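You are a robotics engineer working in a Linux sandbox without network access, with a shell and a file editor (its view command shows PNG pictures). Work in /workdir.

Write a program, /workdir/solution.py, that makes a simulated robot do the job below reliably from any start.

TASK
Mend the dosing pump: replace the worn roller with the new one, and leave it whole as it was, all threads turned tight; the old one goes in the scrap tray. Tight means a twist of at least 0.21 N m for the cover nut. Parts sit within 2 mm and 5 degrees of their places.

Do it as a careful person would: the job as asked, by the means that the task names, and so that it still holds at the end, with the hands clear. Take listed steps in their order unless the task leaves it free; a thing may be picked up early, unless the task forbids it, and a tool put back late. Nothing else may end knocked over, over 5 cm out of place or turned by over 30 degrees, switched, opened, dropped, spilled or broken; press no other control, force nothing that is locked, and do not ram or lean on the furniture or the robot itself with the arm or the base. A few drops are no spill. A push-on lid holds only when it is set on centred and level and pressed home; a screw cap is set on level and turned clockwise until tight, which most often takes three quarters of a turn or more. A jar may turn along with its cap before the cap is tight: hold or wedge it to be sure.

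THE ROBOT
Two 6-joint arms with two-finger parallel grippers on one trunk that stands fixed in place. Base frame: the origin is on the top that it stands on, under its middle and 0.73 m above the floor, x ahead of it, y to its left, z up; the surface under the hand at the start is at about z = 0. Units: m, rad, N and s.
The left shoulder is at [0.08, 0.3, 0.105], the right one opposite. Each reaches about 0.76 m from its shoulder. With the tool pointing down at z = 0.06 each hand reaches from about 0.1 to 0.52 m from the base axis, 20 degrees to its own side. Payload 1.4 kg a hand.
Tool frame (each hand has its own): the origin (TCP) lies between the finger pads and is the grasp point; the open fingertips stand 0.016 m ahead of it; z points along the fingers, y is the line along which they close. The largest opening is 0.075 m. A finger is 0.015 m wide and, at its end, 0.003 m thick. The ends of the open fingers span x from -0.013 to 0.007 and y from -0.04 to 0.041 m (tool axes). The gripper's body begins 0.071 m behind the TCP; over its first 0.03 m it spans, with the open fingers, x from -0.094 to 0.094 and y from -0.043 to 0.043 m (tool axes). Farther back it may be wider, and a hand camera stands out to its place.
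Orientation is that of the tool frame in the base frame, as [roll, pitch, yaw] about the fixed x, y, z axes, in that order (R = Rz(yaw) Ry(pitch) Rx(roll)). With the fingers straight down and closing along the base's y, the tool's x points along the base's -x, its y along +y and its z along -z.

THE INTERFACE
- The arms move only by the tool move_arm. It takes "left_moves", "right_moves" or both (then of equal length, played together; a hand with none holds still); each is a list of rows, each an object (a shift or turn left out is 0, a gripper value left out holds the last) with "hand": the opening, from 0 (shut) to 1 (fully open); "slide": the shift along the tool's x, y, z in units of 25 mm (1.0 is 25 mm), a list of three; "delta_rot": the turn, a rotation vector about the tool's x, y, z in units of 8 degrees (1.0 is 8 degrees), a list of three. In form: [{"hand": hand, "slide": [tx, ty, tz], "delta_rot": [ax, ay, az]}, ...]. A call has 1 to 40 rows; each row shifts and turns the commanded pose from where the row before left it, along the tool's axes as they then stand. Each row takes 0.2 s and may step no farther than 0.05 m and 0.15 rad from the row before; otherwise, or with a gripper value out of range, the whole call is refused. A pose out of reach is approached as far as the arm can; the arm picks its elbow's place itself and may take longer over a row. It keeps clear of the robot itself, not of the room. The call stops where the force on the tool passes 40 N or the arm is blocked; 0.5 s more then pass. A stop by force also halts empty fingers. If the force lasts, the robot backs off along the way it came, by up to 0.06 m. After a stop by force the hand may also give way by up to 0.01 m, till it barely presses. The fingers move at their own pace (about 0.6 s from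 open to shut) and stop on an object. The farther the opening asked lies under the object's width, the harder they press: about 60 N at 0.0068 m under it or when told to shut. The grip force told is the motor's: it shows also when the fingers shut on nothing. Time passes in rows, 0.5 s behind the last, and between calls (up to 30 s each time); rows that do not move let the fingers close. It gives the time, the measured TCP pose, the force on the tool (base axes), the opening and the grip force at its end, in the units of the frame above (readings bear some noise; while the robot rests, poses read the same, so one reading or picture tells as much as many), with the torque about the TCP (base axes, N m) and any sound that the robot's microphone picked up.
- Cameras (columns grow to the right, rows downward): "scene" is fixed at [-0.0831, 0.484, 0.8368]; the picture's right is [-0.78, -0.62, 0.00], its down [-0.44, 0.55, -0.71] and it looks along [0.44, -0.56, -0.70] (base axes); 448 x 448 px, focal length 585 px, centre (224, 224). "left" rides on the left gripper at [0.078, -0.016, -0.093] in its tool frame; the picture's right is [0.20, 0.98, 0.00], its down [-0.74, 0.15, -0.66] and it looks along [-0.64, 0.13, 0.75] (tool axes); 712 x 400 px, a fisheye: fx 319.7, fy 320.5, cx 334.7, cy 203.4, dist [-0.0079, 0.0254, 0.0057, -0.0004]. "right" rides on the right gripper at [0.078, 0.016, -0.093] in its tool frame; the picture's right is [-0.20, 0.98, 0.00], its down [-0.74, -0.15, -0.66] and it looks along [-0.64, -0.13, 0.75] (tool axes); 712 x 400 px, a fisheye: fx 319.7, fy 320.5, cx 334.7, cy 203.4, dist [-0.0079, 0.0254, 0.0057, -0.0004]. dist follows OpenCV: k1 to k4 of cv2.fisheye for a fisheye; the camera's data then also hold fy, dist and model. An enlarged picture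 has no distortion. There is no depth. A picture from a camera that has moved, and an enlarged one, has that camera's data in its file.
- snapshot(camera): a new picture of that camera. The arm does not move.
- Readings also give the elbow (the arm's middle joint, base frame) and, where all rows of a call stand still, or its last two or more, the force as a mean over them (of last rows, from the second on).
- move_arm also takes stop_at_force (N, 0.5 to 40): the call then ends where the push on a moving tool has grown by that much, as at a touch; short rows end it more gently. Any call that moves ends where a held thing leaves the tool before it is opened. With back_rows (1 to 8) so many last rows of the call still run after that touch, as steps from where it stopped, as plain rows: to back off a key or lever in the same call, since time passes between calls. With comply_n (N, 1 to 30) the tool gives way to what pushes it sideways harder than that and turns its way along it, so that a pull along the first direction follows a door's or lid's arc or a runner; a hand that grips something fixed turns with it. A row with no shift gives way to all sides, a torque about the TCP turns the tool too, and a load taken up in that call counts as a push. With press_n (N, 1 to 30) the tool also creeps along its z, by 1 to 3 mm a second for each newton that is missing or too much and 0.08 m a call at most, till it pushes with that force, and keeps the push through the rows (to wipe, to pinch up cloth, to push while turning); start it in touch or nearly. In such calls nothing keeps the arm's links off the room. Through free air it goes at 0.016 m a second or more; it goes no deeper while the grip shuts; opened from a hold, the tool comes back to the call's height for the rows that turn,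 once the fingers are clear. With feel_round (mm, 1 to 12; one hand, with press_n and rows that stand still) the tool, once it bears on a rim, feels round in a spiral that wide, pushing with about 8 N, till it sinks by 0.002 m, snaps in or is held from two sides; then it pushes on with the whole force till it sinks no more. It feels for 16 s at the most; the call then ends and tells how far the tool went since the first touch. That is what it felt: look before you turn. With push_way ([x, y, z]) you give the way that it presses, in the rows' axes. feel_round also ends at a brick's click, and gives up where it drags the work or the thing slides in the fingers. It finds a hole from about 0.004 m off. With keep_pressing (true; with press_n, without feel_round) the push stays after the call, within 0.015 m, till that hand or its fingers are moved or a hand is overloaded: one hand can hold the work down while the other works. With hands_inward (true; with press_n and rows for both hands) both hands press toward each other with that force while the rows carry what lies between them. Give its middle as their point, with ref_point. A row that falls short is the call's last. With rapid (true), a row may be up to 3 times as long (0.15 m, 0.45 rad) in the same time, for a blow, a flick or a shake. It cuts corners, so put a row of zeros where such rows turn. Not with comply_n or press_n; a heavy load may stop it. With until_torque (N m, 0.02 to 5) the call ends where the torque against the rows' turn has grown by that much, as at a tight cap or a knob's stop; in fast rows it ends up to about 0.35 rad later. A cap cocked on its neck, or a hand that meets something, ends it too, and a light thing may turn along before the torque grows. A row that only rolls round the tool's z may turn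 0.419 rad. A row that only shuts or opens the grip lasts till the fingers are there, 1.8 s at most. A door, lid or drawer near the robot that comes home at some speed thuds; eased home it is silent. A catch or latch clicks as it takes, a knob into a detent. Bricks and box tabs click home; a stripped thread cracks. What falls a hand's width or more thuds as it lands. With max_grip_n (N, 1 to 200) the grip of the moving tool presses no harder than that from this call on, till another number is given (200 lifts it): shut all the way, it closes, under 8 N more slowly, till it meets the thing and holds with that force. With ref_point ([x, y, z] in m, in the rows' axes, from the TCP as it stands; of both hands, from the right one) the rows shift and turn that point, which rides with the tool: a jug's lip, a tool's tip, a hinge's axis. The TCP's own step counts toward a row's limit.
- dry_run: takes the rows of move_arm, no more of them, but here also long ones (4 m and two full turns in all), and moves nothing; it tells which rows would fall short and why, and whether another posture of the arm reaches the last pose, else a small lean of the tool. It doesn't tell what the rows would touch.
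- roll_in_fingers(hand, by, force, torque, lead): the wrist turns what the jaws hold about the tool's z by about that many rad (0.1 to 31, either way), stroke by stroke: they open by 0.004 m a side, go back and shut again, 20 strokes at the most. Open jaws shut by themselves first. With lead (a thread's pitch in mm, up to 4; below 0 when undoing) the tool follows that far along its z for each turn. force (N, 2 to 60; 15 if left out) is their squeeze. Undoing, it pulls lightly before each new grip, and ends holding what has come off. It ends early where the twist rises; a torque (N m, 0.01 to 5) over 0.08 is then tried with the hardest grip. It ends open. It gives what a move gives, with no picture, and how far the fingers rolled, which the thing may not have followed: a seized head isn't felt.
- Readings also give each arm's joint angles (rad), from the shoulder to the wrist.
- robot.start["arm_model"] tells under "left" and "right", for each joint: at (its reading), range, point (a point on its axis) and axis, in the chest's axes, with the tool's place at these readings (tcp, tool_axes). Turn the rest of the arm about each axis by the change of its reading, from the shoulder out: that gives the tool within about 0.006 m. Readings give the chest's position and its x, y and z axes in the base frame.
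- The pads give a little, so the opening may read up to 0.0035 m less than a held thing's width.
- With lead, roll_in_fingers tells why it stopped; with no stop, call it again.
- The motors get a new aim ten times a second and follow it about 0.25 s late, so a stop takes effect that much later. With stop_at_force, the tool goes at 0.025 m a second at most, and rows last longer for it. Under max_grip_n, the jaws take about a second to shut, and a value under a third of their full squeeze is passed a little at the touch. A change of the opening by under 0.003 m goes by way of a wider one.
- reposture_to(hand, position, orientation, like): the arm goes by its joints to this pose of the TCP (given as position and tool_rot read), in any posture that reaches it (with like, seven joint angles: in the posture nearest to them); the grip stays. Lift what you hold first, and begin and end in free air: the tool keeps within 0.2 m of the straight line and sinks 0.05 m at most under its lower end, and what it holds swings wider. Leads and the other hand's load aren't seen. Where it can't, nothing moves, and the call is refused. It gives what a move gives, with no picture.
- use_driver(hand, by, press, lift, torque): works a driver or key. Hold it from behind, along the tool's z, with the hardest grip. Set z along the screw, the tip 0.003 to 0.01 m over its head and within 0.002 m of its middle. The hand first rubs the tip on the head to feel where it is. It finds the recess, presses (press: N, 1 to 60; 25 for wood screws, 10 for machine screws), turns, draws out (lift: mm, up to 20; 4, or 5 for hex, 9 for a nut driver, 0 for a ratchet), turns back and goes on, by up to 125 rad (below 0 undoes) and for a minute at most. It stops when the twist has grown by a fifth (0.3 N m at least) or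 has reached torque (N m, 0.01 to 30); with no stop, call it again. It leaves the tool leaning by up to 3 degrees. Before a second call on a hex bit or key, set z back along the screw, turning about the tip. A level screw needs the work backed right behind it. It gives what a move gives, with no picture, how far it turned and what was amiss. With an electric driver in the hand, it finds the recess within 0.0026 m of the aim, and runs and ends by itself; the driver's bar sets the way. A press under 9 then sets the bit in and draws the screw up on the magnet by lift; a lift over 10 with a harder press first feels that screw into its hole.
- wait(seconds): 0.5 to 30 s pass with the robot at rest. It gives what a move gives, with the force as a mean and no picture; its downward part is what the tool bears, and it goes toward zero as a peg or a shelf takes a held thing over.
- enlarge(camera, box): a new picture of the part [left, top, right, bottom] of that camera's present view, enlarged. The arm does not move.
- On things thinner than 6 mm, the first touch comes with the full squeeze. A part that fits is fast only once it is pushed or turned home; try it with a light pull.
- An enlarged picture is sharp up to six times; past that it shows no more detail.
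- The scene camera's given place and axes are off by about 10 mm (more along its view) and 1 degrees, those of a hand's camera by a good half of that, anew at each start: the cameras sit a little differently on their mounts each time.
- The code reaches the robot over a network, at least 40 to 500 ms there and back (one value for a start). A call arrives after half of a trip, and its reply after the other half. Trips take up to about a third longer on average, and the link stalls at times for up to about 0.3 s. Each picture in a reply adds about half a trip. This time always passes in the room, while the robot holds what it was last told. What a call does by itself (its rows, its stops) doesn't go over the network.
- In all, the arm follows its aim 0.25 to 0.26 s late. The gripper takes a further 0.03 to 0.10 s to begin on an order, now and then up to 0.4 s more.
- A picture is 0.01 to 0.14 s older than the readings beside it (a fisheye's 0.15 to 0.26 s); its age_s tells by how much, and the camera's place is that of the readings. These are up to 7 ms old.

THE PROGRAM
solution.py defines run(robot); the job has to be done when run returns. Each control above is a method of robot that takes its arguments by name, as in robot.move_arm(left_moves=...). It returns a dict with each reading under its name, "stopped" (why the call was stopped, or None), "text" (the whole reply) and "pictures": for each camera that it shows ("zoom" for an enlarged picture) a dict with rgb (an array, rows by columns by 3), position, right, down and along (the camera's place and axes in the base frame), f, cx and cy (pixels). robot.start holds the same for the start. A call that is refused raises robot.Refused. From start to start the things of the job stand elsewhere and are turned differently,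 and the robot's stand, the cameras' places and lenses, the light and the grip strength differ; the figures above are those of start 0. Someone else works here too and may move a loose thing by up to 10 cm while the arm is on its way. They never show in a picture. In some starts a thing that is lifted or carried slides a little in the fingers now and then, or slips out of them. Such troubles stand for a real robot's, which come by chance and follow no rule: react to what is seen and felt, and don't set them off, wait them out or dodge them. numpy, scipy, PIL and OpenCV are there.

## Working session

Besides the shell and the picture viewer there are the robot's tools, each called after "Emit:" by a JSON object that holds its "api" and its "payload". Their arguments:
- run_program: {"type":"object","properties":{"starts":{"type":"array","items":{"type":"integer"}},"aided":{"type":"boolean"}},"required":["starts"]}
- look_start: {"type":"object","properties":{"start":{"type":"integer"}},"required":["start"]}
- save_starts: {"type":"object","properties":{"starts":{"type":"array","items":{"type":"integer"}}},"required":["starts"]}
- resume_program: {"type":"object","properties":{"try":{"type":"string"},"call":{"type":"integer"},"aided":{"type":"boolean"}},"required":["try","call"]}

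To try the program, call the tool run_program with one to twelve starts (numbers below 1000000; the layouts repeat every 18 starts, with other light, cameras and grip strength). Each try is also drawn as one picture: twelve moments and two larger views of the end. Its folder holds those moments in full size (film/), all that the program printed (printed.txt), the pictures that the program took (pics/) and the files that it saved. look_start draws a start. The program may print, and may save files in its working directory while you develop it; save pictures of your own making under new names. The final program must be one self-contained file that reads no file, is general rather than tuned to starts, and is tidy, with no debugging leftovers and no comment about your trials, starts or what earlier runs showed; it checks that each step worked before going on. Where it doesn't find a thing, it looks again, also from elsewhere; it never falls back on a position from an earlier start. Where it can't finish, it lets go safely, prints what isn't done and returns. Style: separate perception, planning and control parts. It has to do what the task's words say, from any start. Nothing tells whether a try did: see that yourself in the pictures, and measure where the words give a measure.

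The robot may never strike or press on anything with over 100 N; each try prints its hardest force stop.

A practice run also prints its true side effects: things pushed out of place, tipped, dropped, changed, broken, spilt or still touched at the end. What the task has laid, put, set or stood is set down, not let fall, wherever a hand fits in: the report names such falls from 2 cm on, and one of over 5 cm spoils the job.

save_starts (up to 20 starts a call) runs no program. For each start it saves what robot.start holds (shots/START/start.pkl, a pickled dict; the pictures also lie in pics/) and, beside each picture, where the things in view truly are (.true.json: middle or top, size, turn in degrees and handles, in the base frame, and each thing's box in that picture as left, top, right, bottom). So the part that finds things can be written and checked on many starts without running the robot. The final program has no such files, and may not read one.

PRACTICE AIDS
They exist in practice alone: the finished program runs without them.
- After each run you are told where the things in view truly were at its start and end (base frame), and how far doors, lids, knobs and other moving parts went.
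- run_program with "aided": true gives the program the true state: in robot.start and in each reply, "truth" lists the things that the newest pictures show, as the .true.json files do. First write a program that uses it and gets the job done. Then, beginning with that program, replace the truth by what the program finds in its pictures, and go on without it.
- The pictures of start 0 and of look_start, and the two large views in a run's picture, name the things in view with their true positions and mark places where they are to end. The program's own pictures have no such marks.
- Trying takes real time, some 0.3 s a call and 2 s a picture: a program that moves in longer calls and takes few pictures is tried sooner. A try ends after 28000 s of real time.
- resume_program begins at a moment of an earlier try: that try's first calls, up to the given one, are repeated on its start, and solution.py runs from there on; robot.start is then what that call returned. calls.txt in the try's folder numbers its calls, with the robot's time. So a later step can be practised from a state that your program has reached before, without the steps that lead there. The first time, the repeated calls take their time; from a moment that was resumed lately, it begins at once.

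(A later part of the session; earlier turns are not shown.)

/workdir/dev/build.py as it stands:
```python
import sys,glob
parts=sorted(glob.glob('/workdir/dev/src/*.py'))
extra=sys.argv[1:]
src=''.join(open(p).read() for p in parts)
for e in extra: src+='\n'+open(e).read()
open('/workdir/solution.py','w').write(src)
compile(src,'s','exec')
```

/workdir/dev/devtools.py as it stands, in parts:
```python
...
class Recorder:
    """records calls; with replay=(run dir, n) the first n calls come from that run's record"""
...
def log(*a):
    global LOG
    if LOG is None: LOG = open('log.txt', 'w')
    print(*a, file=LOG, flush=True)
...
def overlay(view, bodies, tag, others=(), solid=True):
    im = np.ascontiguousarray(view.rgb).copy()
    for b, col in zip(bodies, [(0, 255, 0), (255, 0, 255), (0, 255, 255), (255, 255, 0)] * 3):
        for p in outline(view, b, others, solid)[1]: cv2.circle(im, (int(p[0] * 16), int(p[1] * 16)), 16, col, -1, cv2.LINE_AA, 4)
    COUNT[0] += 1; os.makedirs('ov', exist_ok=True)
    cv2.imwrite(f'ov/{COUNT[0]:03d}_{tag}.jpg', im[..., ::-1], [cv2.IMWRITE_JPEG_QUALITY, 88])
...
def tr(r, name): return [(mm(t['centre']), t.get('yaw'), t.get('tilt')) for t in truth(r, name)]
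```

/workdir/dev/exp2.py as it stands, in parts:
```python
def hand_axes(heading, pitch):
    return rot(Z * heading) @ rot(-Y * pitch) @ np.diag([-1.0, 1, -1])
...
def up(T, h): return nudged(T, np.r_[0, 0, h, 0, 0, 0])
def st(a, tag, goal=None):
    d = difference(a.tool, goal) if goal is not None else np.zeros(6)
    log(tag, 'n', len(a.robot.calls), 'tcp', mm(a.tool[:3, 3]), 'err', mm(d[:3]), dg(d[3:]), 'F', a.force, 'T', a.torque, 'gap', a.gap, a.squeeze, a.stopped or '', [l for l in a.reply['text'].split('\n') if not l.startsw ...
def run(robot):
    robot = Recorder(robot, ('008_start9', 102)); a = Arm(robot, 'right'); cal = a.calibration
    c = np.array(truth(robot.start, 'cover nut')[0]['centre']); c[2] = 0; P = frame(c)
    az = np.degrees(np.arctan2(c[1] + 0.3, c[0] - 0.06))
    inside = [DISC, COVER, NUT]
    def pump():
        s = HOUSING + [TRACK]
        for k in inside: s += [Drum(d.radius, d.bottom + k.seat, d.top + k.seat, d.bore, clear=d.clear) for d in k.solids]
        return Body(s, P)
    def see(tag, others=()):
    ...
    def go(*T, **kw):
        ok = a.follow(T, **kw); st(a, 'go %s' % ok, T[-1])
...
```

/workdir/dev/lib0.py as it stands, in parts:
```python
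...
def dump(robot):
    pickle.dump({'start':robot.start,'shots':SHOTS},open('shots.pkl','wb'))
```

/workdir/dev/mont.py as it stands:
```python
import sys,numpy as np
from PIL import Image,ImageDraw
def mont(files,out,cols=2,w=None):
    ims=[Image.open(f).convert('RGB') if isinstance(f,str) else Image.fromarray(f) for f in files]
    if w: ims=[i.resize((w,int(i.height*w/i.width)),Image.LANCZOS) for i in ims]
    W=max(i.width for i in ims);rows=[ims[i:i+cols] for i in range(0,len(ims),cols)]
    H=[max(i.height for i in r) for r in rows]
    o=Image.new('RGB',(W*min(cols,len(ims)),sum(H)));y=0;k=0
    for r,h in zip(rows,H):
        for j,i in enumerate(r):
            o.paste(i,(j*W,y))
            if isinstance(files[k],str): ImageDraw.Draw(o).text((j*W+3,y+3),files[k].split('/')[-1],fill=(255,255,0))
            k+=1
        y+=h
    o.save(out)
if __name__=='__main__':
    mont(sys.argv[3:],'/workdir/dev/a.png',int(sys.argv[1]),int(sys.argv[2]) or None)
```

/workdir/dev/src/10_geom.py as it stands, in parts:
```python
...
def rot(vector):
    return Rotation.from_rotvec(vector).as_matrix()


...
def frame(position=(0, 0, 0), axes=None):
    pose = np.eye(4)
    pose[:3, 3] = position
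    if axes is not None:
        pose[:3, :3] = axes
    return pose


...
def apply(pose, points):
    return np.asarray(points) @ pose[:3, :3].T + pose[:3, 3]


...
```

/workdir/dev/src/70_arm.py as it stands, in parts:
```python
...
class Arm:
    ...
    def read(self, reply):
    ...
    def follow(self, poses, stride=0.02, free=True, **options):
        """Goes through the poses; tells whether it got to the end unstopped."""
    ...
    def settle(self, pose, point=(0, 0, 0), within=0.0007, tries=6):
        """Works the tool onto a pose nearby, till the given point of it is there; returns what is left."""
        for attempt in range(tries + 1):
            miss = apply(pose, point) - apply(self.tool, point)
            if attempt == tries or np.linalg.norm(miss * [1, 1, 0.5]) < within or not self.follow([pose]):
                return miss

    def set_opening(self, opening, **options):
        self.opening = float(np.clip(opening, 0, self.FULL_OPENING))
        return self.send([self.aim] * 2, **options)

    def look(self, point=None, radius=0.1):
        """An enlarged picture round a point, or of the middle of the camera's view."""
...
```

```bash
cd /workdir; cat > dev/rec.py <<'EOF'
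import pickle, cv2, numpy as np, sys
def load_calls(run):
    out = []
    with open('/workdir/runs/%s/calls.pkl' % run, 'rb') as f:
        while True:
            try: out.append(pickle.load(f))
            except EOFError: return out
def extra(r): return [l for l in r['text'].split('\n') if not l.startswith(('left_', 'right_', 't:', 'chest', 'right joints'))]
if __name__ == '__main__':
    C = load_calls(sys.argv[1])
    for i in range(int(sys.argv[2]), min(len(C), int(sys.argv[3]) + 1)):
        n, kw, r = C[i]
        print(i, n, {k: (len(v) if k.endswith('moves') else v) for k, v in kw.items()}, r.get('t'), r.get('right_position'), r.get('right_tool_rot'), 'F', r.get('right_wrist_force'), r.get('right_wrist_torque'), r.get('right_finger_gap'), extra(r) if n != 'enlarge' else '')
EOF
python3 dev/rec.py 009_start9 185 248 | cut -c1-330; python3 dev/mont.py 3 500 runs/009_start9/ov/0{47,49,50,53,55,61}*.jpg
```

```text
185 move_arm {'right_moves': 37} 446.4 [0.3346, -0.0486, 0.1328] [-3.095, 0.026, -1.452] F [3.6, 3.8, 3.6] [-0.17, 0.19, -0.15] 0.0252 []
186 enlarge {'camera': 'right', 'box': [245, 88, 430, 274]} None None None F None None None 
187 move_arm {'right_moves': 2} 448.0 [0.3338, -0.0491, 0.133] [-3.099, 0.019, -1.449] F [-3.9, -5.0, -6.4] [0.32, -0.32, -0.04] 0.0252 []
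188 enlarge {'camera': 'right', 'box': [243, 89, 428, 273]} None None None F None None None 
189 move_arm {'right_moves': 2} 449.6 [0.3344, -0.0482, 0.1325] [-3.094, 0.023, -1.449] F [3.8, 3.7, 4.8] [-0.05, 0.17, -0.11] 0.0252 []
190 move_arm {'right_moves': 2} 450.9 [0.3337, -0.0495, 0.1311] [-3.096, 0.012, -1.447] F [2.2, 1.4, 1.3] [0.0, 0.12, -0.07] 0.0382 []
191 move_arm {'right_moves': 37} 459.1 [0.3361, -0.0511, 0.129] [3.116, 0.051, 2.747] F [1.5, 1.6, 0.3] [0.01, 0.03, 0.02] 0.0382 []
192 move_arm {'right_moves': 2} 460.3 [0.3354, -0.052, 0.1303] [3.114, 0.042, 2.747] F [0.6, 0.0, -1.8] [0.01, -0.05, 0.02] 0.0382 []
193 move_arm {'right_moves': 2} 461.6 [0.3348, -0.053, 0.1304] [3.117, 0.039, 2.747] F [-0.8, 0.3, 0.1] [-0.05, -0.09, 0.0] 0.0266 []
194 move_arm {'right_moves': 37} 469.9 [0.3342, -0.046, 0.1328] [-3.091, 0.051, -1.56] F [2.9, 5.2, 3.2] [-0.15, 0.1, -1.0] 0.0256 []
195 enlarge {'camera': 'right', 'box': [241, 81, 429, 269]} None None None F None None None 
196 move_arm {'right_moves': 3} 471.6 [0.3343, -0.0459, 0.1339] [-3.098, 0.004, -1.323] F [2.1, 5.9, 1.9] [0.05, -0.08, -0.07] 0.0259 []
197 enlarge {'camera': 'right', 'box': [244, 82, 431, 268]} None None None F None None None 
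198 move_arm {'right_moves': 3} 473.3 [0.3346, -0.0463, 0.1327] [-3.091, 0.008, -1.309] F [3.3, 4.9, 4.3] [0.05, 0.15, 0.02] 0.0259 []
199 move_arm {'right_moves': 2} 474.6 [0.3349, -0.0512, 0.1292] [-3.096, -0.01, -1.316] F [2.4, 2.2, 1.9] [0.03, 0.08, 0.0] 0.0382 []
200 move_arm {'right_moves': 38} 483.0 [0.3369, -0.0587, 0.1255] [3.138, 0.05, 2.738] F [5.8, 3.9, 3.5] [-0.06, 0.1, 0.05] 0.0382 []
201 move_arm {'right_moves': 2} 484.2 [0.3371, -0.0553, 0.1288] [3.126, 0.056, 2.744] F [1.9, 0.2, 0.8] [0.03, 0.0, 0.0] 0.0382 []
202 move_arm {'right_moves': 2} 485.3 [0.3359, -0.0535, 0.129] [3.124, 0.054, 2.749] F [1.5, 0.4, 0.3] [-0.05, 0.02, -0.04] 0.0382 []
203 move_arm {'right_moves': 2} 486.5 [0.3354, -0.0526, 0.1293] [3.119, 0.047, 2.75] F [-2.1, -1.6, -2.1] [-0.02, -0.05, -0.06] 0.0382 []
204 move_arm {'right_moves': 2} 487.6 [0.3344, -0.053, 0.13] [3.121, 0.042, 2.749] F [-2.4, -2.7, -1.4] [0.01, -0.04, 0.01] 0.0382 []
205 move_arm {'right_moves': 2} 488.8 [0.3364, -0.051, 0.1311] [3.112, 0.049, 2.749] F [-3.1, -3.1, -2.5] [-0.05, 0.01, 0.0] 0.0382 []
206 move_arm {'right_moves': 2} 489.9 [0.3352, -0.0513, 0.1295] [3.117, 0.043, 2.751] F [1.9, 0.7, 1.4] [-0.08, 0.05, 0.0] 0.0382 []
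207 move_arm {'right_moves': 2} 491.3 [0.3349, -0.0514, 0.1291] [3.117, 0.043, 2.751] F [2.0, 2.2, 3.0] [-0.09, 0.05, -0.03] 0.0266 []
208 move_arm {'right_moves': 37} 499.4 [0.3341, -0.048, 0.1317] [-3.093, 0.018, -1.444] F [3.2, 3.2, 3.2] [-0.01, 0.05, -0.03] 0.0266 []
209 enlarge {'camera': 'right', 'box': [243, 88, 430, 275]} None None None F None None None 
210 move_arm {'right_moves': 2} 500.9 [0.3339, -0.0491, 0.132] [-3.093, 0.012, -1.443] F [0.6, 1.4, -0.7] [0.05, 0.03, 0.0] 0.0266 []
211 enlarge {'camera': 'right', 'box': [244, 90, 429, 275]} None None None F None None None 
212 move_arm {'right_moves': 2} 502.5 [0.3339, -0.0487, 0.1313] [-3.094, 0.014, -1.442] F [1.9, 1.0, 1.9] [0.01, 0.05, -0.05] 0.0266 []
213 move_arm {'right_moves': 2} 503.9 [0.3339, -0.0487, 0.1313] [-3.093, 0.014, -1.442] F [2.3, 2.9, 1.4] [0.06, -0.01, -0.02] 0.0378 []
214 move_arm {'right_moves': 37} 512.1 [0.3351, -0.0532, 0.1278] [3.126, 0.042, 2.749] F [4.3, 4.0, 2.1] [-0.03, 0.1, 0.03] 0.0378 []
215 move_arm {'right_moves': 2} 513.2 [0.3366, -0.0518, 0.1299] [3.112, 0.042, 2.744] F [0.4, 0.7, -1.6] [-0.05, 0.01, 0.04] 0.0378 []
216 move_arm {'right_moves': 2} 514.6 [0.3353, -0.0526, 0.1299] [3.119, 0.04, 2.744] F [1.1, 0.6, -0.3] [-0.07, 0.03, 0.03] 0.0252 []
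217 move_arm {'right_moves': 37} 522.8 [0.3336, -0.0418, 0.1323] [-3.093, 0.054, -1.492] F [3.0, 5.0, 3.2] [-0.07, -0.07, -0.43] 0.0248 []
218 enlarge {'camera': 'right', 'box': [236, 72, 429, 264]} None None None F None None None 
219 move_arm {'right_moves': 2} 524.3 [0.3331, -0.0426, 0.1325] [-3.096, 0.045, -1.45] F [-2.8, -1.7, -3.8] [0.08, -0.04, -0.09] 0.0248 []
220 enlarge {'camera': 'right', 'box': [237, 74, 428, 265]} None None None F None None None 
221 move_arm {'right_moves': 2} 525.8 [0.3336, -0.0435, 0.1323] [-3.091, 0.042, -1.444] F [4.7, 6.8, 3.9] [-0.02, 0.1, -0.06] 0.0248 []
222 move_arm {'right_moves': 2} 527.1 [0.3322, -0.0478, 0.1307] [-3.096, 0.019, -1.443] F [2.7, 3.7, 1.8] [0.09, -0.01, -0.04] 0.0378 []
223 move_arm {'right_moves': 37} 535.4 [0.3355, -0.0517, 0.1299] [3.122, 0.042, 2.751] F [4.1, 3.9, 1.7] [-0.03, 0.02, 0.11] 0.0378 []
224 move_arm {'right_moves': 2} 536.7 [0.3348, -0.0529, 0.1297] [3.126, 0.042, 2.751] F [4.3, 3.4, 1.5] [-0.1, 0.08, 0.06] 0.0266 []
225 move_arm {'right_moves': 37} 544.9 [0.3341, -0.0442, 0.1319] [-3.089, 0.056, -1.541] F [3.4, 5.0, 3.5] [-0.09, 0.16, -0.89] 0.0256 []
226 enlarge {'camera': 'right', 'box': [238, 78, 429, 269]} None None None F None None None 
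227 move_arm {'right_moves': 3} 546.7 [0.3334, -0.0449, 0.1321] [-3.097, 0.033, -1.48] F [-2.8, -3.8, -3.4] [0.07, -0.06, -0.05] 0.0256 []
228 enlarge {'camera': 'right', 'box': [239, 81, 428, 269]} None None None F None None None 
229 move_arm {'right_moves': 2} 548.2 [0.3335, -0.0447, 0.1321] [-3.093, 0.031, -1.442] F [4.7, 5.9, 2.3] [-0.02, 0.06, -0.1] 0.0256 []
230 move_arm {'right_moves': 2} 549.5 [0.3331, -0.0462, 0.1321] [-3.093, 0.025, -1.441] F [3.6, 4.5, 2.2] [0.09, 0.01, -0.06] 0.0374 []
231 move_arm {'right_moves': 37} 557.7 [0.3354, -0.0508, 0.13] [3.117, 0.042, 2.752] F [5.8, 3.6, 2.6] [0.01, 0.04, 0.04] 0.0374 []
232 move_arm {'right_moves': 2} 558.8 [0.3353, -0.0524, 0.13] [3.117, 0.042, 2.749] F [5.2, 3.3, 2.7] [-0.08, 0.04, 0.03] 0.0374 []
233 move_arm {'right_moves': 2} 560.2 [0.3357, -0.0531, 0.1299] [3.117, 0.042, 2.744] F [2.9, 3.0, 1.0] [-0.04, -0.01, 0.03] 0.027 []
234 move_arm {'right_moves': 37} 568.3 [0.334, -0.0429, 0.1323] [-3.086, 0.049, -1.52] F [2.5, 5.7, 2.0] [-0.07, 0.17, -0.7] 0.0263 []
235 enlarge {'camera': 'right', 'box': [238, 76, 429, 266]} None None None F None None None 
236 move_arm {'right_moves': 2} 569.8 [0.3336, -0.044, 0.134] [-3.093, 0.04, -1.462] F [-2.5, -1.7, -4.0] [0.07, -0.05, -0.04] 0.0263 []
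237 enlarge {'camera': 'right', 'box': [240, 76, 428, 264]} None None None F None None None 
238 move_arm {'right_moves': 2} 571.4 [0.3334, -0.0439, 0.1325] [-3.095, 0.038, -1.445] F [3.4, 5.1, 3.2] [0.02, 0.07, -0.11] 0.0263 []
239 move_arm {'right_moves': 2} 572.8 [0.333, -0.0449, 0.1312] [-3.098, 0.033, -1.445] F [3.2, 3.9, 2.1] [0.16, 0.0, -0.06] 0.0382 []
240 move_arm {'right_moves': 37} 580.9 [0.3351, -0.0507, 0.1301] [3.117, 0.04, 2.751] F [2.5, 2.4, 1.7] [-0.01, 0.04, 0.05] 0.0382 []
241 move_arm {'right_moves': 2} 582.0 [0.3362, -0.052, 0.1303] [3.115, 0.042, 2.747] F [4.0, 4.4, 1.5] [-0.03, 0.05, 0.08] 0.0382 []
242 move_arm {'right_moves': 2} 583.4 [0.3362, -0.0532, 0.1303] [3.121, 0.04, 2.742] F [3.5, 1.9, 1.6] [0.0, 0.07, 0.03] 0.0266 []
243 move_arm {'right_moves': 37} 591.5 [0.3347, -0.0485, 0.1323] [-3.096, 0.014, -1.451] F [3.3, 3.5, 1.9] [0.01, 0.02, -0.08] 0.0266 []
244 enlarge {'camera': 'right', 'box': [244, 88, 430, 274]} None None None F None None None 
245 move_arm {'right_moves': 2} 593.0 [0.3334, -0.0487, 0.1345] [-3.096, 0.014, -1.445] F [1.0, 0.4, -1.4] [0.07, -0.01, -0.06] 0.0266 []
246 enlarge {'camera': 'right', 'box': [244, 87, 427, 270]} None None None F None None None 
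247 move_arm {'right_moves': 2} 594.6 [0.3336, -0.0479, 0.15] [-3.087, 0.023, -1.441] F [-2.9, -3.2, -1.5] [0.06, -0.03, -0.01] 0.0266 []
248 enlarge {'camera': 'right', 'box': [250, 71, 420, 241]} None None None F None None None 
```

View /workdir/dev/a.png

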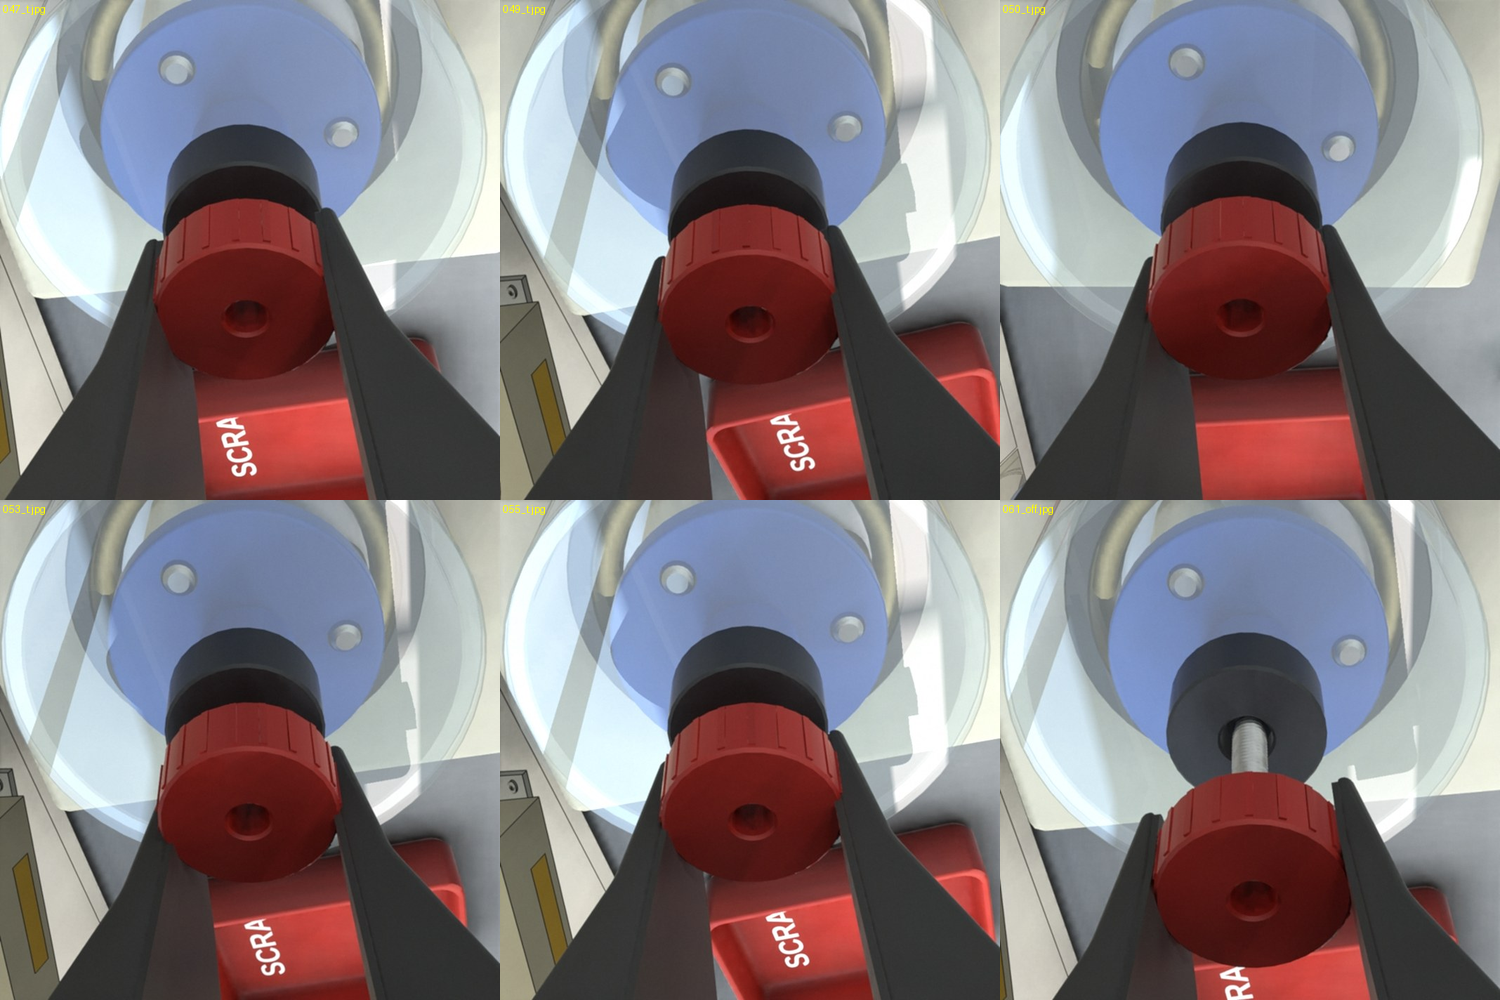

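```bash
cd /workdir
python3 - <<'EOF'
s=open('/workdir/dev/exp2.py').read()
s=s.replace("('008_start9', 102)","('009_start9', 248)")
s+='''    SH = []
    def shot(tag, p=None, r=.06):
        v = a.look(p, r); overlay(v, [], tag); SH.append((tag, len(robot.calls), v.pose, a.tool, a.gap, a.q)); pickle.dump(SH, open('shots.pkl', 'wb'))
    PAD = np.array([0.001, 0, 0.009])
    def hold(p, zc, h, pit):
        R = hand_axes(np.radians(h), np.radians(pit)); return frame(np.r_[p[:2], zc] - R @ PAD, R)
    def azi(p): return np.degrees(np.arctan2(p[1] + 0.3, p[0] - 0.06))
    def views(tag, zc, r):
        for h, p, back, z in ((az, 20, .06, .17), (az - 60, 12, .04, .16), (az + 60, 12, .04, .16), (az, 20, -.01, .17), (az + 100, 10, .02, .16)):
            R = hand_axes(np.radians(h), np.radians(p)); go(frame(c + [0, 0, z] - back * rot(Z * np.radians(h)) @ X, R)); shot(tag + 'wide'); shot(tag, c + Z * zc, r)
    shot('nut_held', apply(a.tool, PAD), .03)
    park = {'nut': np.array([.22, -.22, 0]), 'cover': np.array([.33, -.28, 0]), 'disc': np.array([.25, -.35, 0])}
    def put(name, zc, h, pit, high, opening):
        T = hold(park[name], zc, h, pit); go(up(T, high - T[2, 3])); go(up(T, .02)); shot(name + '_above', park[name] + Z * .02)
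        a.follow([up(T, -.003)], stride=.004, free=False); st(a, 'down', T); a.set_opening(opening); st(a, 'open', T); go(up(T, .05)); shot(name + '_parked', park[name] + Z * .02)
        log(tr(robot.last, 'cover nut'), tr(robot.last, 'pump cover'), tr(robot.last, 'rotor disc')); go(up(hold(park[name], zc, h, 20), .19 - zc))
    def take(name, p, zc, h, pit, lift, opening):
        T = hold(p, zc, h, pit); a.opening = opening; go(up(T, .17 - T[2, 3])); go(up(T, .02)); shot(name + '_pre', np.r_[p[:2], zc]); go(T, stride=.005); a.settle(T); shot(name + '_at', np.r_[p[:2], zc], .04)
        a.set_opening(0); st(a, 'grip', T); shot(name + '_grip', np.r_[p[:2], zc], .05)
        a.follow([up(T, .01)], stride=.003, free=False); st(a, 'lift', up(T, .01))
        a.follow([up(T, lift)], stride=.006, free=False); st(a, 'lift', up(T, lift)); shot(name + '_lifted', apply(a.tool, PAD) - Z * .02, .07)
        log(tr(robot.last, 'cover nut'), tr(robot.last, 'pump cover'), tr(robot.last, 'rotor disc'), tr(robot.last, 'worn roller'))
    go(frame([.28, -.15, .148], hand_axes(np.radians(h1), 0)))
    put('nut', .012, 30, 0, .14, .05)
    take('cover', c, .1055, az, 20, .085, .05); put('cover', .0605, 10, 20, .2, .05)
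    views('disc', .08, .05)
    take('disc', c, .0885, az, 20, .056, .04); put('disc', .0155, -10, 20, .16, .04)
    views('rollers', .075, .05)
'''
open('/workdir/dev/exp3.py','w').write(s)
EOF
python3 dev/build.py dev/devtools.py dev/exp3.py
```

```text
(no output)
```

Emit:
{"api": "resume_program", "payload": {"try": "009_start9", "call": 248, "aided": true}}

```text
start 9: the program ran to its end; ended at 714 s after 81 calls; force stops 0; side effects: none; picture: runs/010_start9/film.png
truly, at the start (base frame, m): roller middle [0.22, 0.081, 0.012], turned 32.0 degrees; roller middle [0.345, -0.077, 0.061], turned -90.0 degrees; rotor disc middle [0.335, -0.06, 0.082], turned -90.0 degrees; pump cover middle [0.335, -0.06, 0.077], turned -90.0 degrees; cover nut middle [0.335, -0.06, 0.117], turned -90.0 degrees; worn roller middle [0.315, -0.06, 0.061], turned -90.0 degrees; scrap top [0.329, 0.12, 0.004], turned -86.0 degrees; waste cup middle [0.465, 0.27, 0.028], turned -90.0 degrees; assay plate middle [0.355, 0.265, 0.009], turned -90.0 degrees; dye vial middle [0.468, 0.34, 0.031], turned -90.0 degrees; plate cover middle [0.365, 0.352, 0.011], turned -90.0 degrees; swing arm middle [0.405, 0.45, 0.12], turned to 0.0 degrees (shut 0.0, open 90.0); plate gripper middle [0.235, 0.335, 0.062], turned 90.0 degrees; scrap tray middle [0.329, 0.12, 0.014], turned -86.0 degrees; pump leaflet middle [0.515, 0.011, 0.133], turned -90.0 degrees; deck leaflet middle [0.594, 0.582, 0.133], turned -90.0 degrees
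truly, at the end (base frame, m): roller middle [0.22, 0.081, 0.012], turned 32.0 degrees; roller middle [0.345, -0.077, 0.061], turned -90.0 degrees; roller middle [0.345, -0.043, 0.061], turned -90.0 degrees; pump cover middle [0.333, -0.28, 0.032], turned -123.0 degrees; cover nut middle [0.224, -0.223, 0.008], turned 20.0 degrees; worn roller middle [0.315, -0.06, 0.061], turned -90.0 degrees; scrap top [0.329, 0.12, 0.004], turned -86.0 degrees; waste cup middle [0.465, 0.27, 0.028], turned -90.0 degrees; assay plate middle [0.355, 0.265, 0.009], turned -90.0 degrees; dye vial middle [0.468, 0.34, 0.031], turned -90.0 degrees; plate cover middle [0.365, 0.352, 0.011], turned -90.0 degrees; swing arm middle [0.405, 0.45, 0.12], turned to 0.0 degrees (shut 0.0, open 90.0); plate gripper middle [0.235, 0.335, 0.062], turned 90.0 degrees; pump leaflet middle [0.515, 0.011, 0.133], turned -90.0 degrees; scrap tray middle [0.329, 0.12, 0.014], turned -86.0 degrees; deck leaflet middle [0.594, 0.582, 0.133], turned -90.0 degrees
truly, parts that move: swing arm turns from 0 (shut) to 90 (open) degrees: 0 at the start, 0 to 0 on the way, 0 at the end
```

```bash
cd /workdir; sed -n '/go True n 247/,$p' runs/010_start9/log.txt | cut -c1-220; ls runs/010_start9/ov | tail -n +61
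```

```text
go True n 247 tcp [334.5 -58.3 146. ] err [-0.5  1.7  3.5] [ 0.7 -0.3 -0.2] F [-2.9 -3.2 -1.5] T [ 0.06 -0.03 -0.01] gap 0.0266 50.6  []
   nut [(array([335., -59., 141.]), 86.0, 1)] [(array([335., -60.,  77.]), -91.0, 0)]
go True n 250 tcp [ 277.4 -149.3  148.1] err [-2.6  0.7  0.1] [-0.2  0.4 -0.1] F [3.1 3.8 2. ] T [-0.06  0.04 -0.05] gap 0.0266 50.7  []
go True n 251 tcp [ 221.  -218.1  142. ] err [0.2 1.4 2. ] [-0.1 -0.5 -0.2] F [1.9 1.7 1.7] T [ 0.04 -0.01  0.04] gap 0.0266 51.2  []
go True n 252 tcp [ 220.8 -221.7   42.6] err [-0.  -2.2  1.6] [ 0.3 -0.3 -0.1] F [0.6 0.2 3.4] T [-0.05  0.1  -0.01] gap 0.0266 51.0  []
down n 254 tcp [ 222.1 -221.2   19.3] err [ 1.2 -1.7 -1.7] [ 0.2 -0.2 -0. ] F [ 0.4 -0.1  1.9] T [-0.05  0.06  0.03] gap 0.0266 50.3  []
open n 255 tcp [ 221.6 -221.3   19.2] err [ 0.7 -1.8 -1.8] [ 0.2 -0.2 -0. ] F [ 0.09 -0.01  1.69] T [-0.03  0.02 -0.02] gap 0.0504 0.1  []
go True n 256 tcp [ 222.3 -220.6   72.4] err [ 1.5 -1.1  1.4] [ 0.1 -0.1 -0.1] F [ 0.6 -0.9 -3.4] T [ 0.05 -0.05  0.05] gap 0.0504 0.1  []
[(array([ 224., -223.,    8.]), 20.0, 0)] [(array([335., -60.,  77.]), -91.0, 0)] [(array([335., -60.,  82.]), -90.0, 0)]
go True n 258 tcp [ 219.6 -217.2  201.4] err [1.4 3.9 2.6] [-0.1 -0.4  0.6] F [ 0.6 -0.5 -2.5] T [-0.02 -0.07 -0.03] gap 0.0504 0.1  []
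go True n 259 tcp [335.4 -60.4 169.5] err [ 2.   1.  -0.5] [ 0.4 -0.   0.4] F [-6.  -5.1 -5. ] T [ 0.03 -0.08 -0.13] gap 0.0504 0.0  []
go True n 260 tcp [332.6 -62.4 130.3] err [-0.8 -1.  -4. ] [-0.5  0.6  0.1] F [3.2 3.4 1.8] T [-0.04  0.05  0.  ] gap 0.0504 0.1  []
go True n 262 tcp [332.9 -62.  113.2] err [-0.5 -0.6 -1.1] [-0.2  0.3  0.1] F [3.1 3.1 1.9] T [-0.1   0.06  0.05] gap 0.0504 0.0  []
grip n 266 tcp [333.9 -61.  114.6] err [0.5 0.4 0.3] [ 0.2 -0.3  0.1] F [1.72 1.71 0.71] T [-0.05  0.05  0.01] gap 0.027 51.6  []
lift n 268 tcp [333.5 -61.8 123.3] err [ 0.1 -0.4 -1. ] [-0.  -0.2  0.1] F [-2.2 -1.5 -3.7] T [ 0.08 -0.08  0.02] gap 0.027 51.3  []
lift n 269 tcp [332.6 -61.4 199.1] err [-0.8  0.  -0.2] [0.  0.2 0.1] F [-3.2 -2.  -4. ] T [ 0.03 -0.1   0.01] gap 0.027 51.1  []
[(array([ 224., -223.,    8.]), 20.0, 0)] [(array([333., -61., 162.]), -92.0, 0)] [(array([335., -60.,  82.]), -90.0, 0)] [(array([315., -60.,  61.]), -90.0, 0)]
go True n 271 tcp [ 326.4 -278.2  202.4] err [-1.5  2.2  2.4] [ 0.1 -0.2  0.1] F [1.1 0.3 0.3] T [-0.01 -0.06 -0.06] gap 0.027 51.3  []
go True n 272 tcp [ 327.1 -283.    92.1] err [-0.8 -2.6  2.8] [-0.2 -0.9  0. ] F [2.3 1.8 1.8] T [-0.01  0.1  -0.07] gap 0.027 51.0  []
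down n 274 tcp [ 327.2 -282.4   69.3] err [-0.7 -2.  -0. ] [-0.1 -0.4  0. ] F [-0.6 -0.3  2.7] T [-0.14  0.16 -0.01] gap 0.027 50.8  []
open n 275 tcp [ 327.2 -282.4   69.2] err [-0.7 -2.  -0.1] [-0.1 -0.4  0. ] F [-1.18 -0.51  1.39] T [-0.05  0.09 -0.02] gap 0.05 0.1  []
go True n 276 tcp [ 330.2 -280.4  122.6] err [ 2.3 -0.1  3.3] [ 0.2 -0.8  0.1] F [ 0.4 -1.6 -3. ] T [ 0.   -0.08  0.01] gap 0.05 0.0  []
[(array([ 224., -223.,    8.]), 20.0, 0)] [(array([ 333., -280.,   32.]), -123.0, 0)] [(array([335., -60.,  82.]), -90.0, 0)]
go True n 278 tcp [ 329.6 -278.6  200.6] err [1.7 1.7 1.8] [ 0.2 -0.7  0. ] F [ 0.1 -0.6 -1.4] T [-0.01 -0.06  0.04] gap 0.05 0.0  []
go True n 279 tcp [ 289.5 -100.3  166. ] err [-0.3 -0.9 -4. ] [-0.7  0.7 -0.2] F [-1.4 -1.9 -2.7] T [-0.02  0.04  0.  ] gap 0.05 0.1  []
go True n 282 tcp [296.9 -48.2 156.1] err [-0.3 -1.1 -3.9] [-0.1  0.5 -0.1] F [-3.1 -5.3 -3.6] T [0.07 0.02 0.09] gap 0.05 0.0  []
go True n 285 tcp [342.9 -98.1 160.7] err [0.2 1.1 0.7] [-0.1  0.  -0.3] F [-3.8 -2.1 -3. ] T [ 0.02 -0.04 -0.05] gap 0.05 0.0  []
go True n 288 tcp [343.8 -54.7 165.8] err [ 1.3 -1.3 -4.2] [-0.3  0.4  0.1] F [0.8 0.9 1.4] T [-0.03  0.03  0.07] gap 0.05 0.1  []
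go False n 290 tcp [343.8 -54.7 165.8] err [-6.8 17.9  5.8] [ 10.8   0.3 -99.6] F [0.8 0.9 1.4] T [-0.03  0.03  0.07] gap 0.05 0.1  []
go True n 293 tcp [332.9 -60.9 167.8] err [-0.5  0.5 -2.2] [-0.1  0.4  0.1] F [4.  2.4 2.5] T [0.   0.07 0.06] gap 0.04 0.0  []
go True n 294 tcp [332.5 -62.1 116.1] err [-0.9 -0.7 -1.2] [-0.4  0.5 -0. ] F [2.6 2.6 0.7] T [0.01 0.05 0.01] gap 0.04 0.0  []
go True n 296 tcp [332.9 -61.8  98.6] err [-0.5 -0.4  1.3] [-0.   0.1 -0. ] F [1.8 0.9 0.7] T [-0.01  0.11  0.  ] gap 0.04 0.1  []
grip n 303 tcp [333.8 -62.   96.5] err [ 0.4 -0.6 -0.8] [-0.1 -0.2  0. ] F [1.1  1.52 3.11] T [-0.07  0.08 -0.03] gap 0.0187 51.5  []
lift n 305 tcp [333.7 -61.  106.9] err [ 0.3  0.4 -0.4] [0.  0.  0.1] F [-1.8 -2.5 -4.3] T [ 0.07 -0.08  0.01] gap 0.0187 51.5  []
lift n 306 tcp [333.5 -60.9 150.9] err [ 0.1  0.5 -2.4] [ 0.1 -0.  -0. ] F [-2.3 -3.4 -1.3] T [ 0.05 -0.04  0.04] gap 0.0187 51.0  []
[(array([ 224., -223.,    8.]), 20.0, 0)] [(array([ 333., -280.,   32.]), -123.0, 0)] [(array([335., -60., 137.]), -90.0, 0)] [(array([315., -60.,  61.]), -90.0, 0)]
go True n 308 tcp [ 250.7 -348.6  166.2] err [2.8 1.1 6.2] [-0.3 -1.6  0.4] F [1.5 1.  1.8] T [-0.03 -0.04 -0.04] gap 0.0187 50.9  []
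go True n 309 tcp [ 249.  -352.3   59.1] err [ 1.1 -2.6 14.8] [-0.4 -0.7  0.2] F [ 2.3 -0.6  2.7] T [0.   0.08 0.  ] gap 0.0187 50.8  ["right hand out of reach, approached as far as the arm can: row 7 (row 7: the arm wou
down n 311 tcp [ 249.  -352.2   58.3] err [ 1.1 -2.6 34. ] [-0.3 -0.8  0. ] F [0.2 0.5 0.9] T [-0.03  0.05 -0.01] gap 0.0187 51.3  ["right hand out of reach, approached as far as the arm can: row 4 (row 4: the arm would 
open n 312 tcp [ 248.3 -352.    57.3] err [ 0.4 -2.4 33. ] [-0.2 -0.7  0.1] F [0.2 1.3 2. ] T [ 0.05  0.07 -0.02] gap 0.0396 0.1  []
go True n 313 tcp [ 246.4 -350.2   71.1] err [-1.5 -0.6 -3.2] [ 0.1  0.1 -0.4] F [ 0.1 -1.9 -1.9] T [ 0.01 -0.04  0.04] gap 0.0396 0.1  []
[(array([ 224., -223.,    8.]), 20.0, 0)] [(array([ 333., -280.,   32.]), -123.0, 0)] [(array([ 253., -352.,    9.]), -141.0, 0)]
go True n 315 tcp [ 247.8 -350.1  195.8] err [-0.1 -0.5 -3. ] [ 0.1  0.3 -0.3] F [-1.7  1.  -3.3] T [-0.03 -0.06  0.  ] gap 0.0396 0.1  []
go True n 316 tcp [289.8 -99.4 169.5] err [ 0.   0.1 -0.5] [ 0.2 -0.  -0.1] F [-3.4 -2.8 -2.6] T [-0.05  0.   -0.07] gap 0.0396 0.2  []
go True n 319 tcp [297.2 -47.  161.4] err [0.  0.1 1.4] [ 0.3 -0.1  0.3] F [-1.6 -3.8 -3. ] T [ 0.05 -0.01  0.04] gap 0.0396 0.1  []
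go True n 322 tcp [342.  -98.6 160.1] err [-0.7  0.7  0.1] [-0.   0.2 -0. ] F [-3.4 -2.6 -3.1] T [-0.01 -0.06 -0.08] gap 0.0396 0.1  []
go True n 325 tcp [342.9 -55.1 166.5] err [ 0.3 -1.6 -3.5] [-0.5  0.6 -0.1] F [3.1 1.5 1. ] T [-0.01  0.04  0.09] gap 0.0396 0.1  []
go False n 327 tcp [342.9 -55.1 166.5] err [-7.7 17.5  6.5] [ 10.5   0.3 -99.9] F [3.1 1.5 1. ] T [-0.01  0.04  0.09] gap 0.0396 0.1  []
061_off.jpg
062_nut_held.jpg
063_nut_above.jpg
064_nut_parked.jpg
065_cover_pre.jpg
066_cover_at.jpg
067_cover_grip.jpg
068_cover_lifted.jpg
069_cover_above.jpg
070_cover_parked.jpg
071_discwide.jpg
072_disc.jpg
073_discwide.jpg
074_disc.jpg
075_discwide.jpg
076_disc.jpg
077_discwide.jpg
078_disc.jpg
079_discwide.jpg
080_disc.jpg
081_disc_pre.jpg
082_disc_at.jpg
083_disc_grip.jpg
084_disc_lifted.jpg
085_disc_above.jpg
086_disc_parked.jpg
087_rollerswide.jpg
088_rollers.jpg
089_rollerswide.jpg
090_rollers.jpg
091_rollerswide.jpg
092_rollers.jpg
093_rollerswide.jpg
094_rollers.jpg
095_rollerswide.jpg
096_rollers.jpg
```

```bash
cd /workdir; python3 dev/rec.py 010_start9 309 311 | cut -c1-900; python3 dev/mont.py 4 480 runs/010_start9/ov/0{62,63,64,65,66,67,68,69,70,71,72,74}*.jpg
```

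```text
309 move_arm {'right_moves': 8} 687.6 [0.2555, -0.3544, 0.0641] [-3.108, 0.405, 2.997] F [2.3, -0.6, 2.7] [0.0, 0.08, 0.0] 0.0187 ["right hand out of reach, approached as far as the arm can: row 7 (row 7: the arm would meet the robot's body; short by 0.012 m and 0.0 rad)"]
310 enlarge {'camera': 'right', 'box': [211, 4, 460, 252]} None None None F None None None 
311 move_arm {'right_moves': 11} 689.5 [0.2554, -0.3543, 0.0633] [-3.11, 0.407, 2.993] F [0.2, 0.5, 0.9] [-0.03, 0.05, -0.01] 0.0187 ["right hand out of reach, approached as far as the arm can: row 4 (row 4: the arm would meet the robot's body; short by 0.004 m and 0.0 rad)"]
```

View /workdir/dev/a.png

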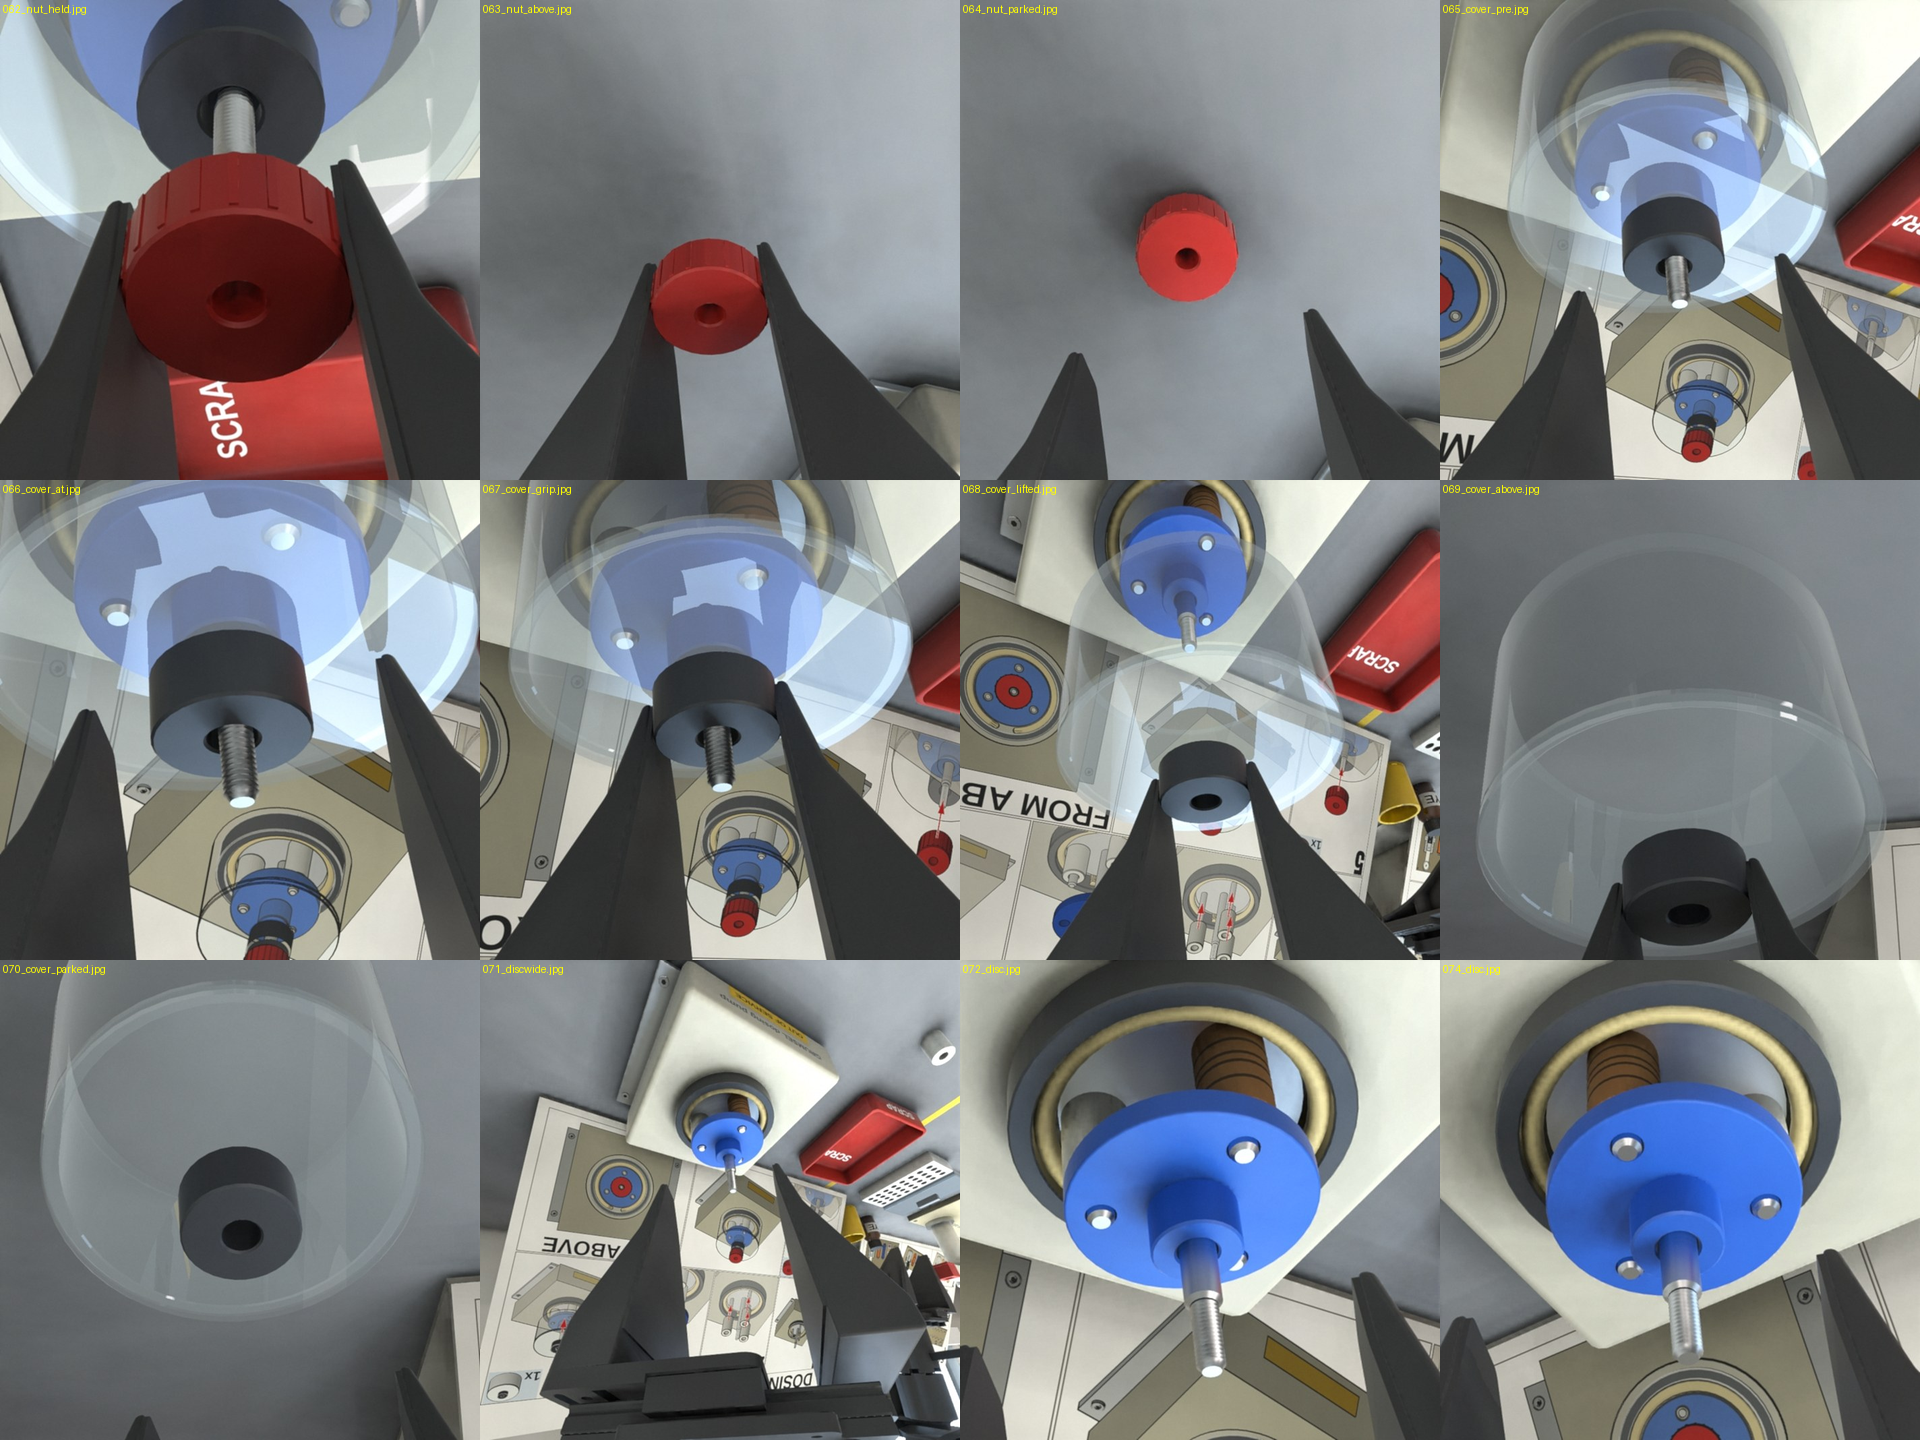

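```bash
cd /workdir; python3 dev/mont.py 3 640 runs/010_start9/ov/0{83,84,86,88,90,92,94,85,78}*.jpg
```

```text
(no output)
```

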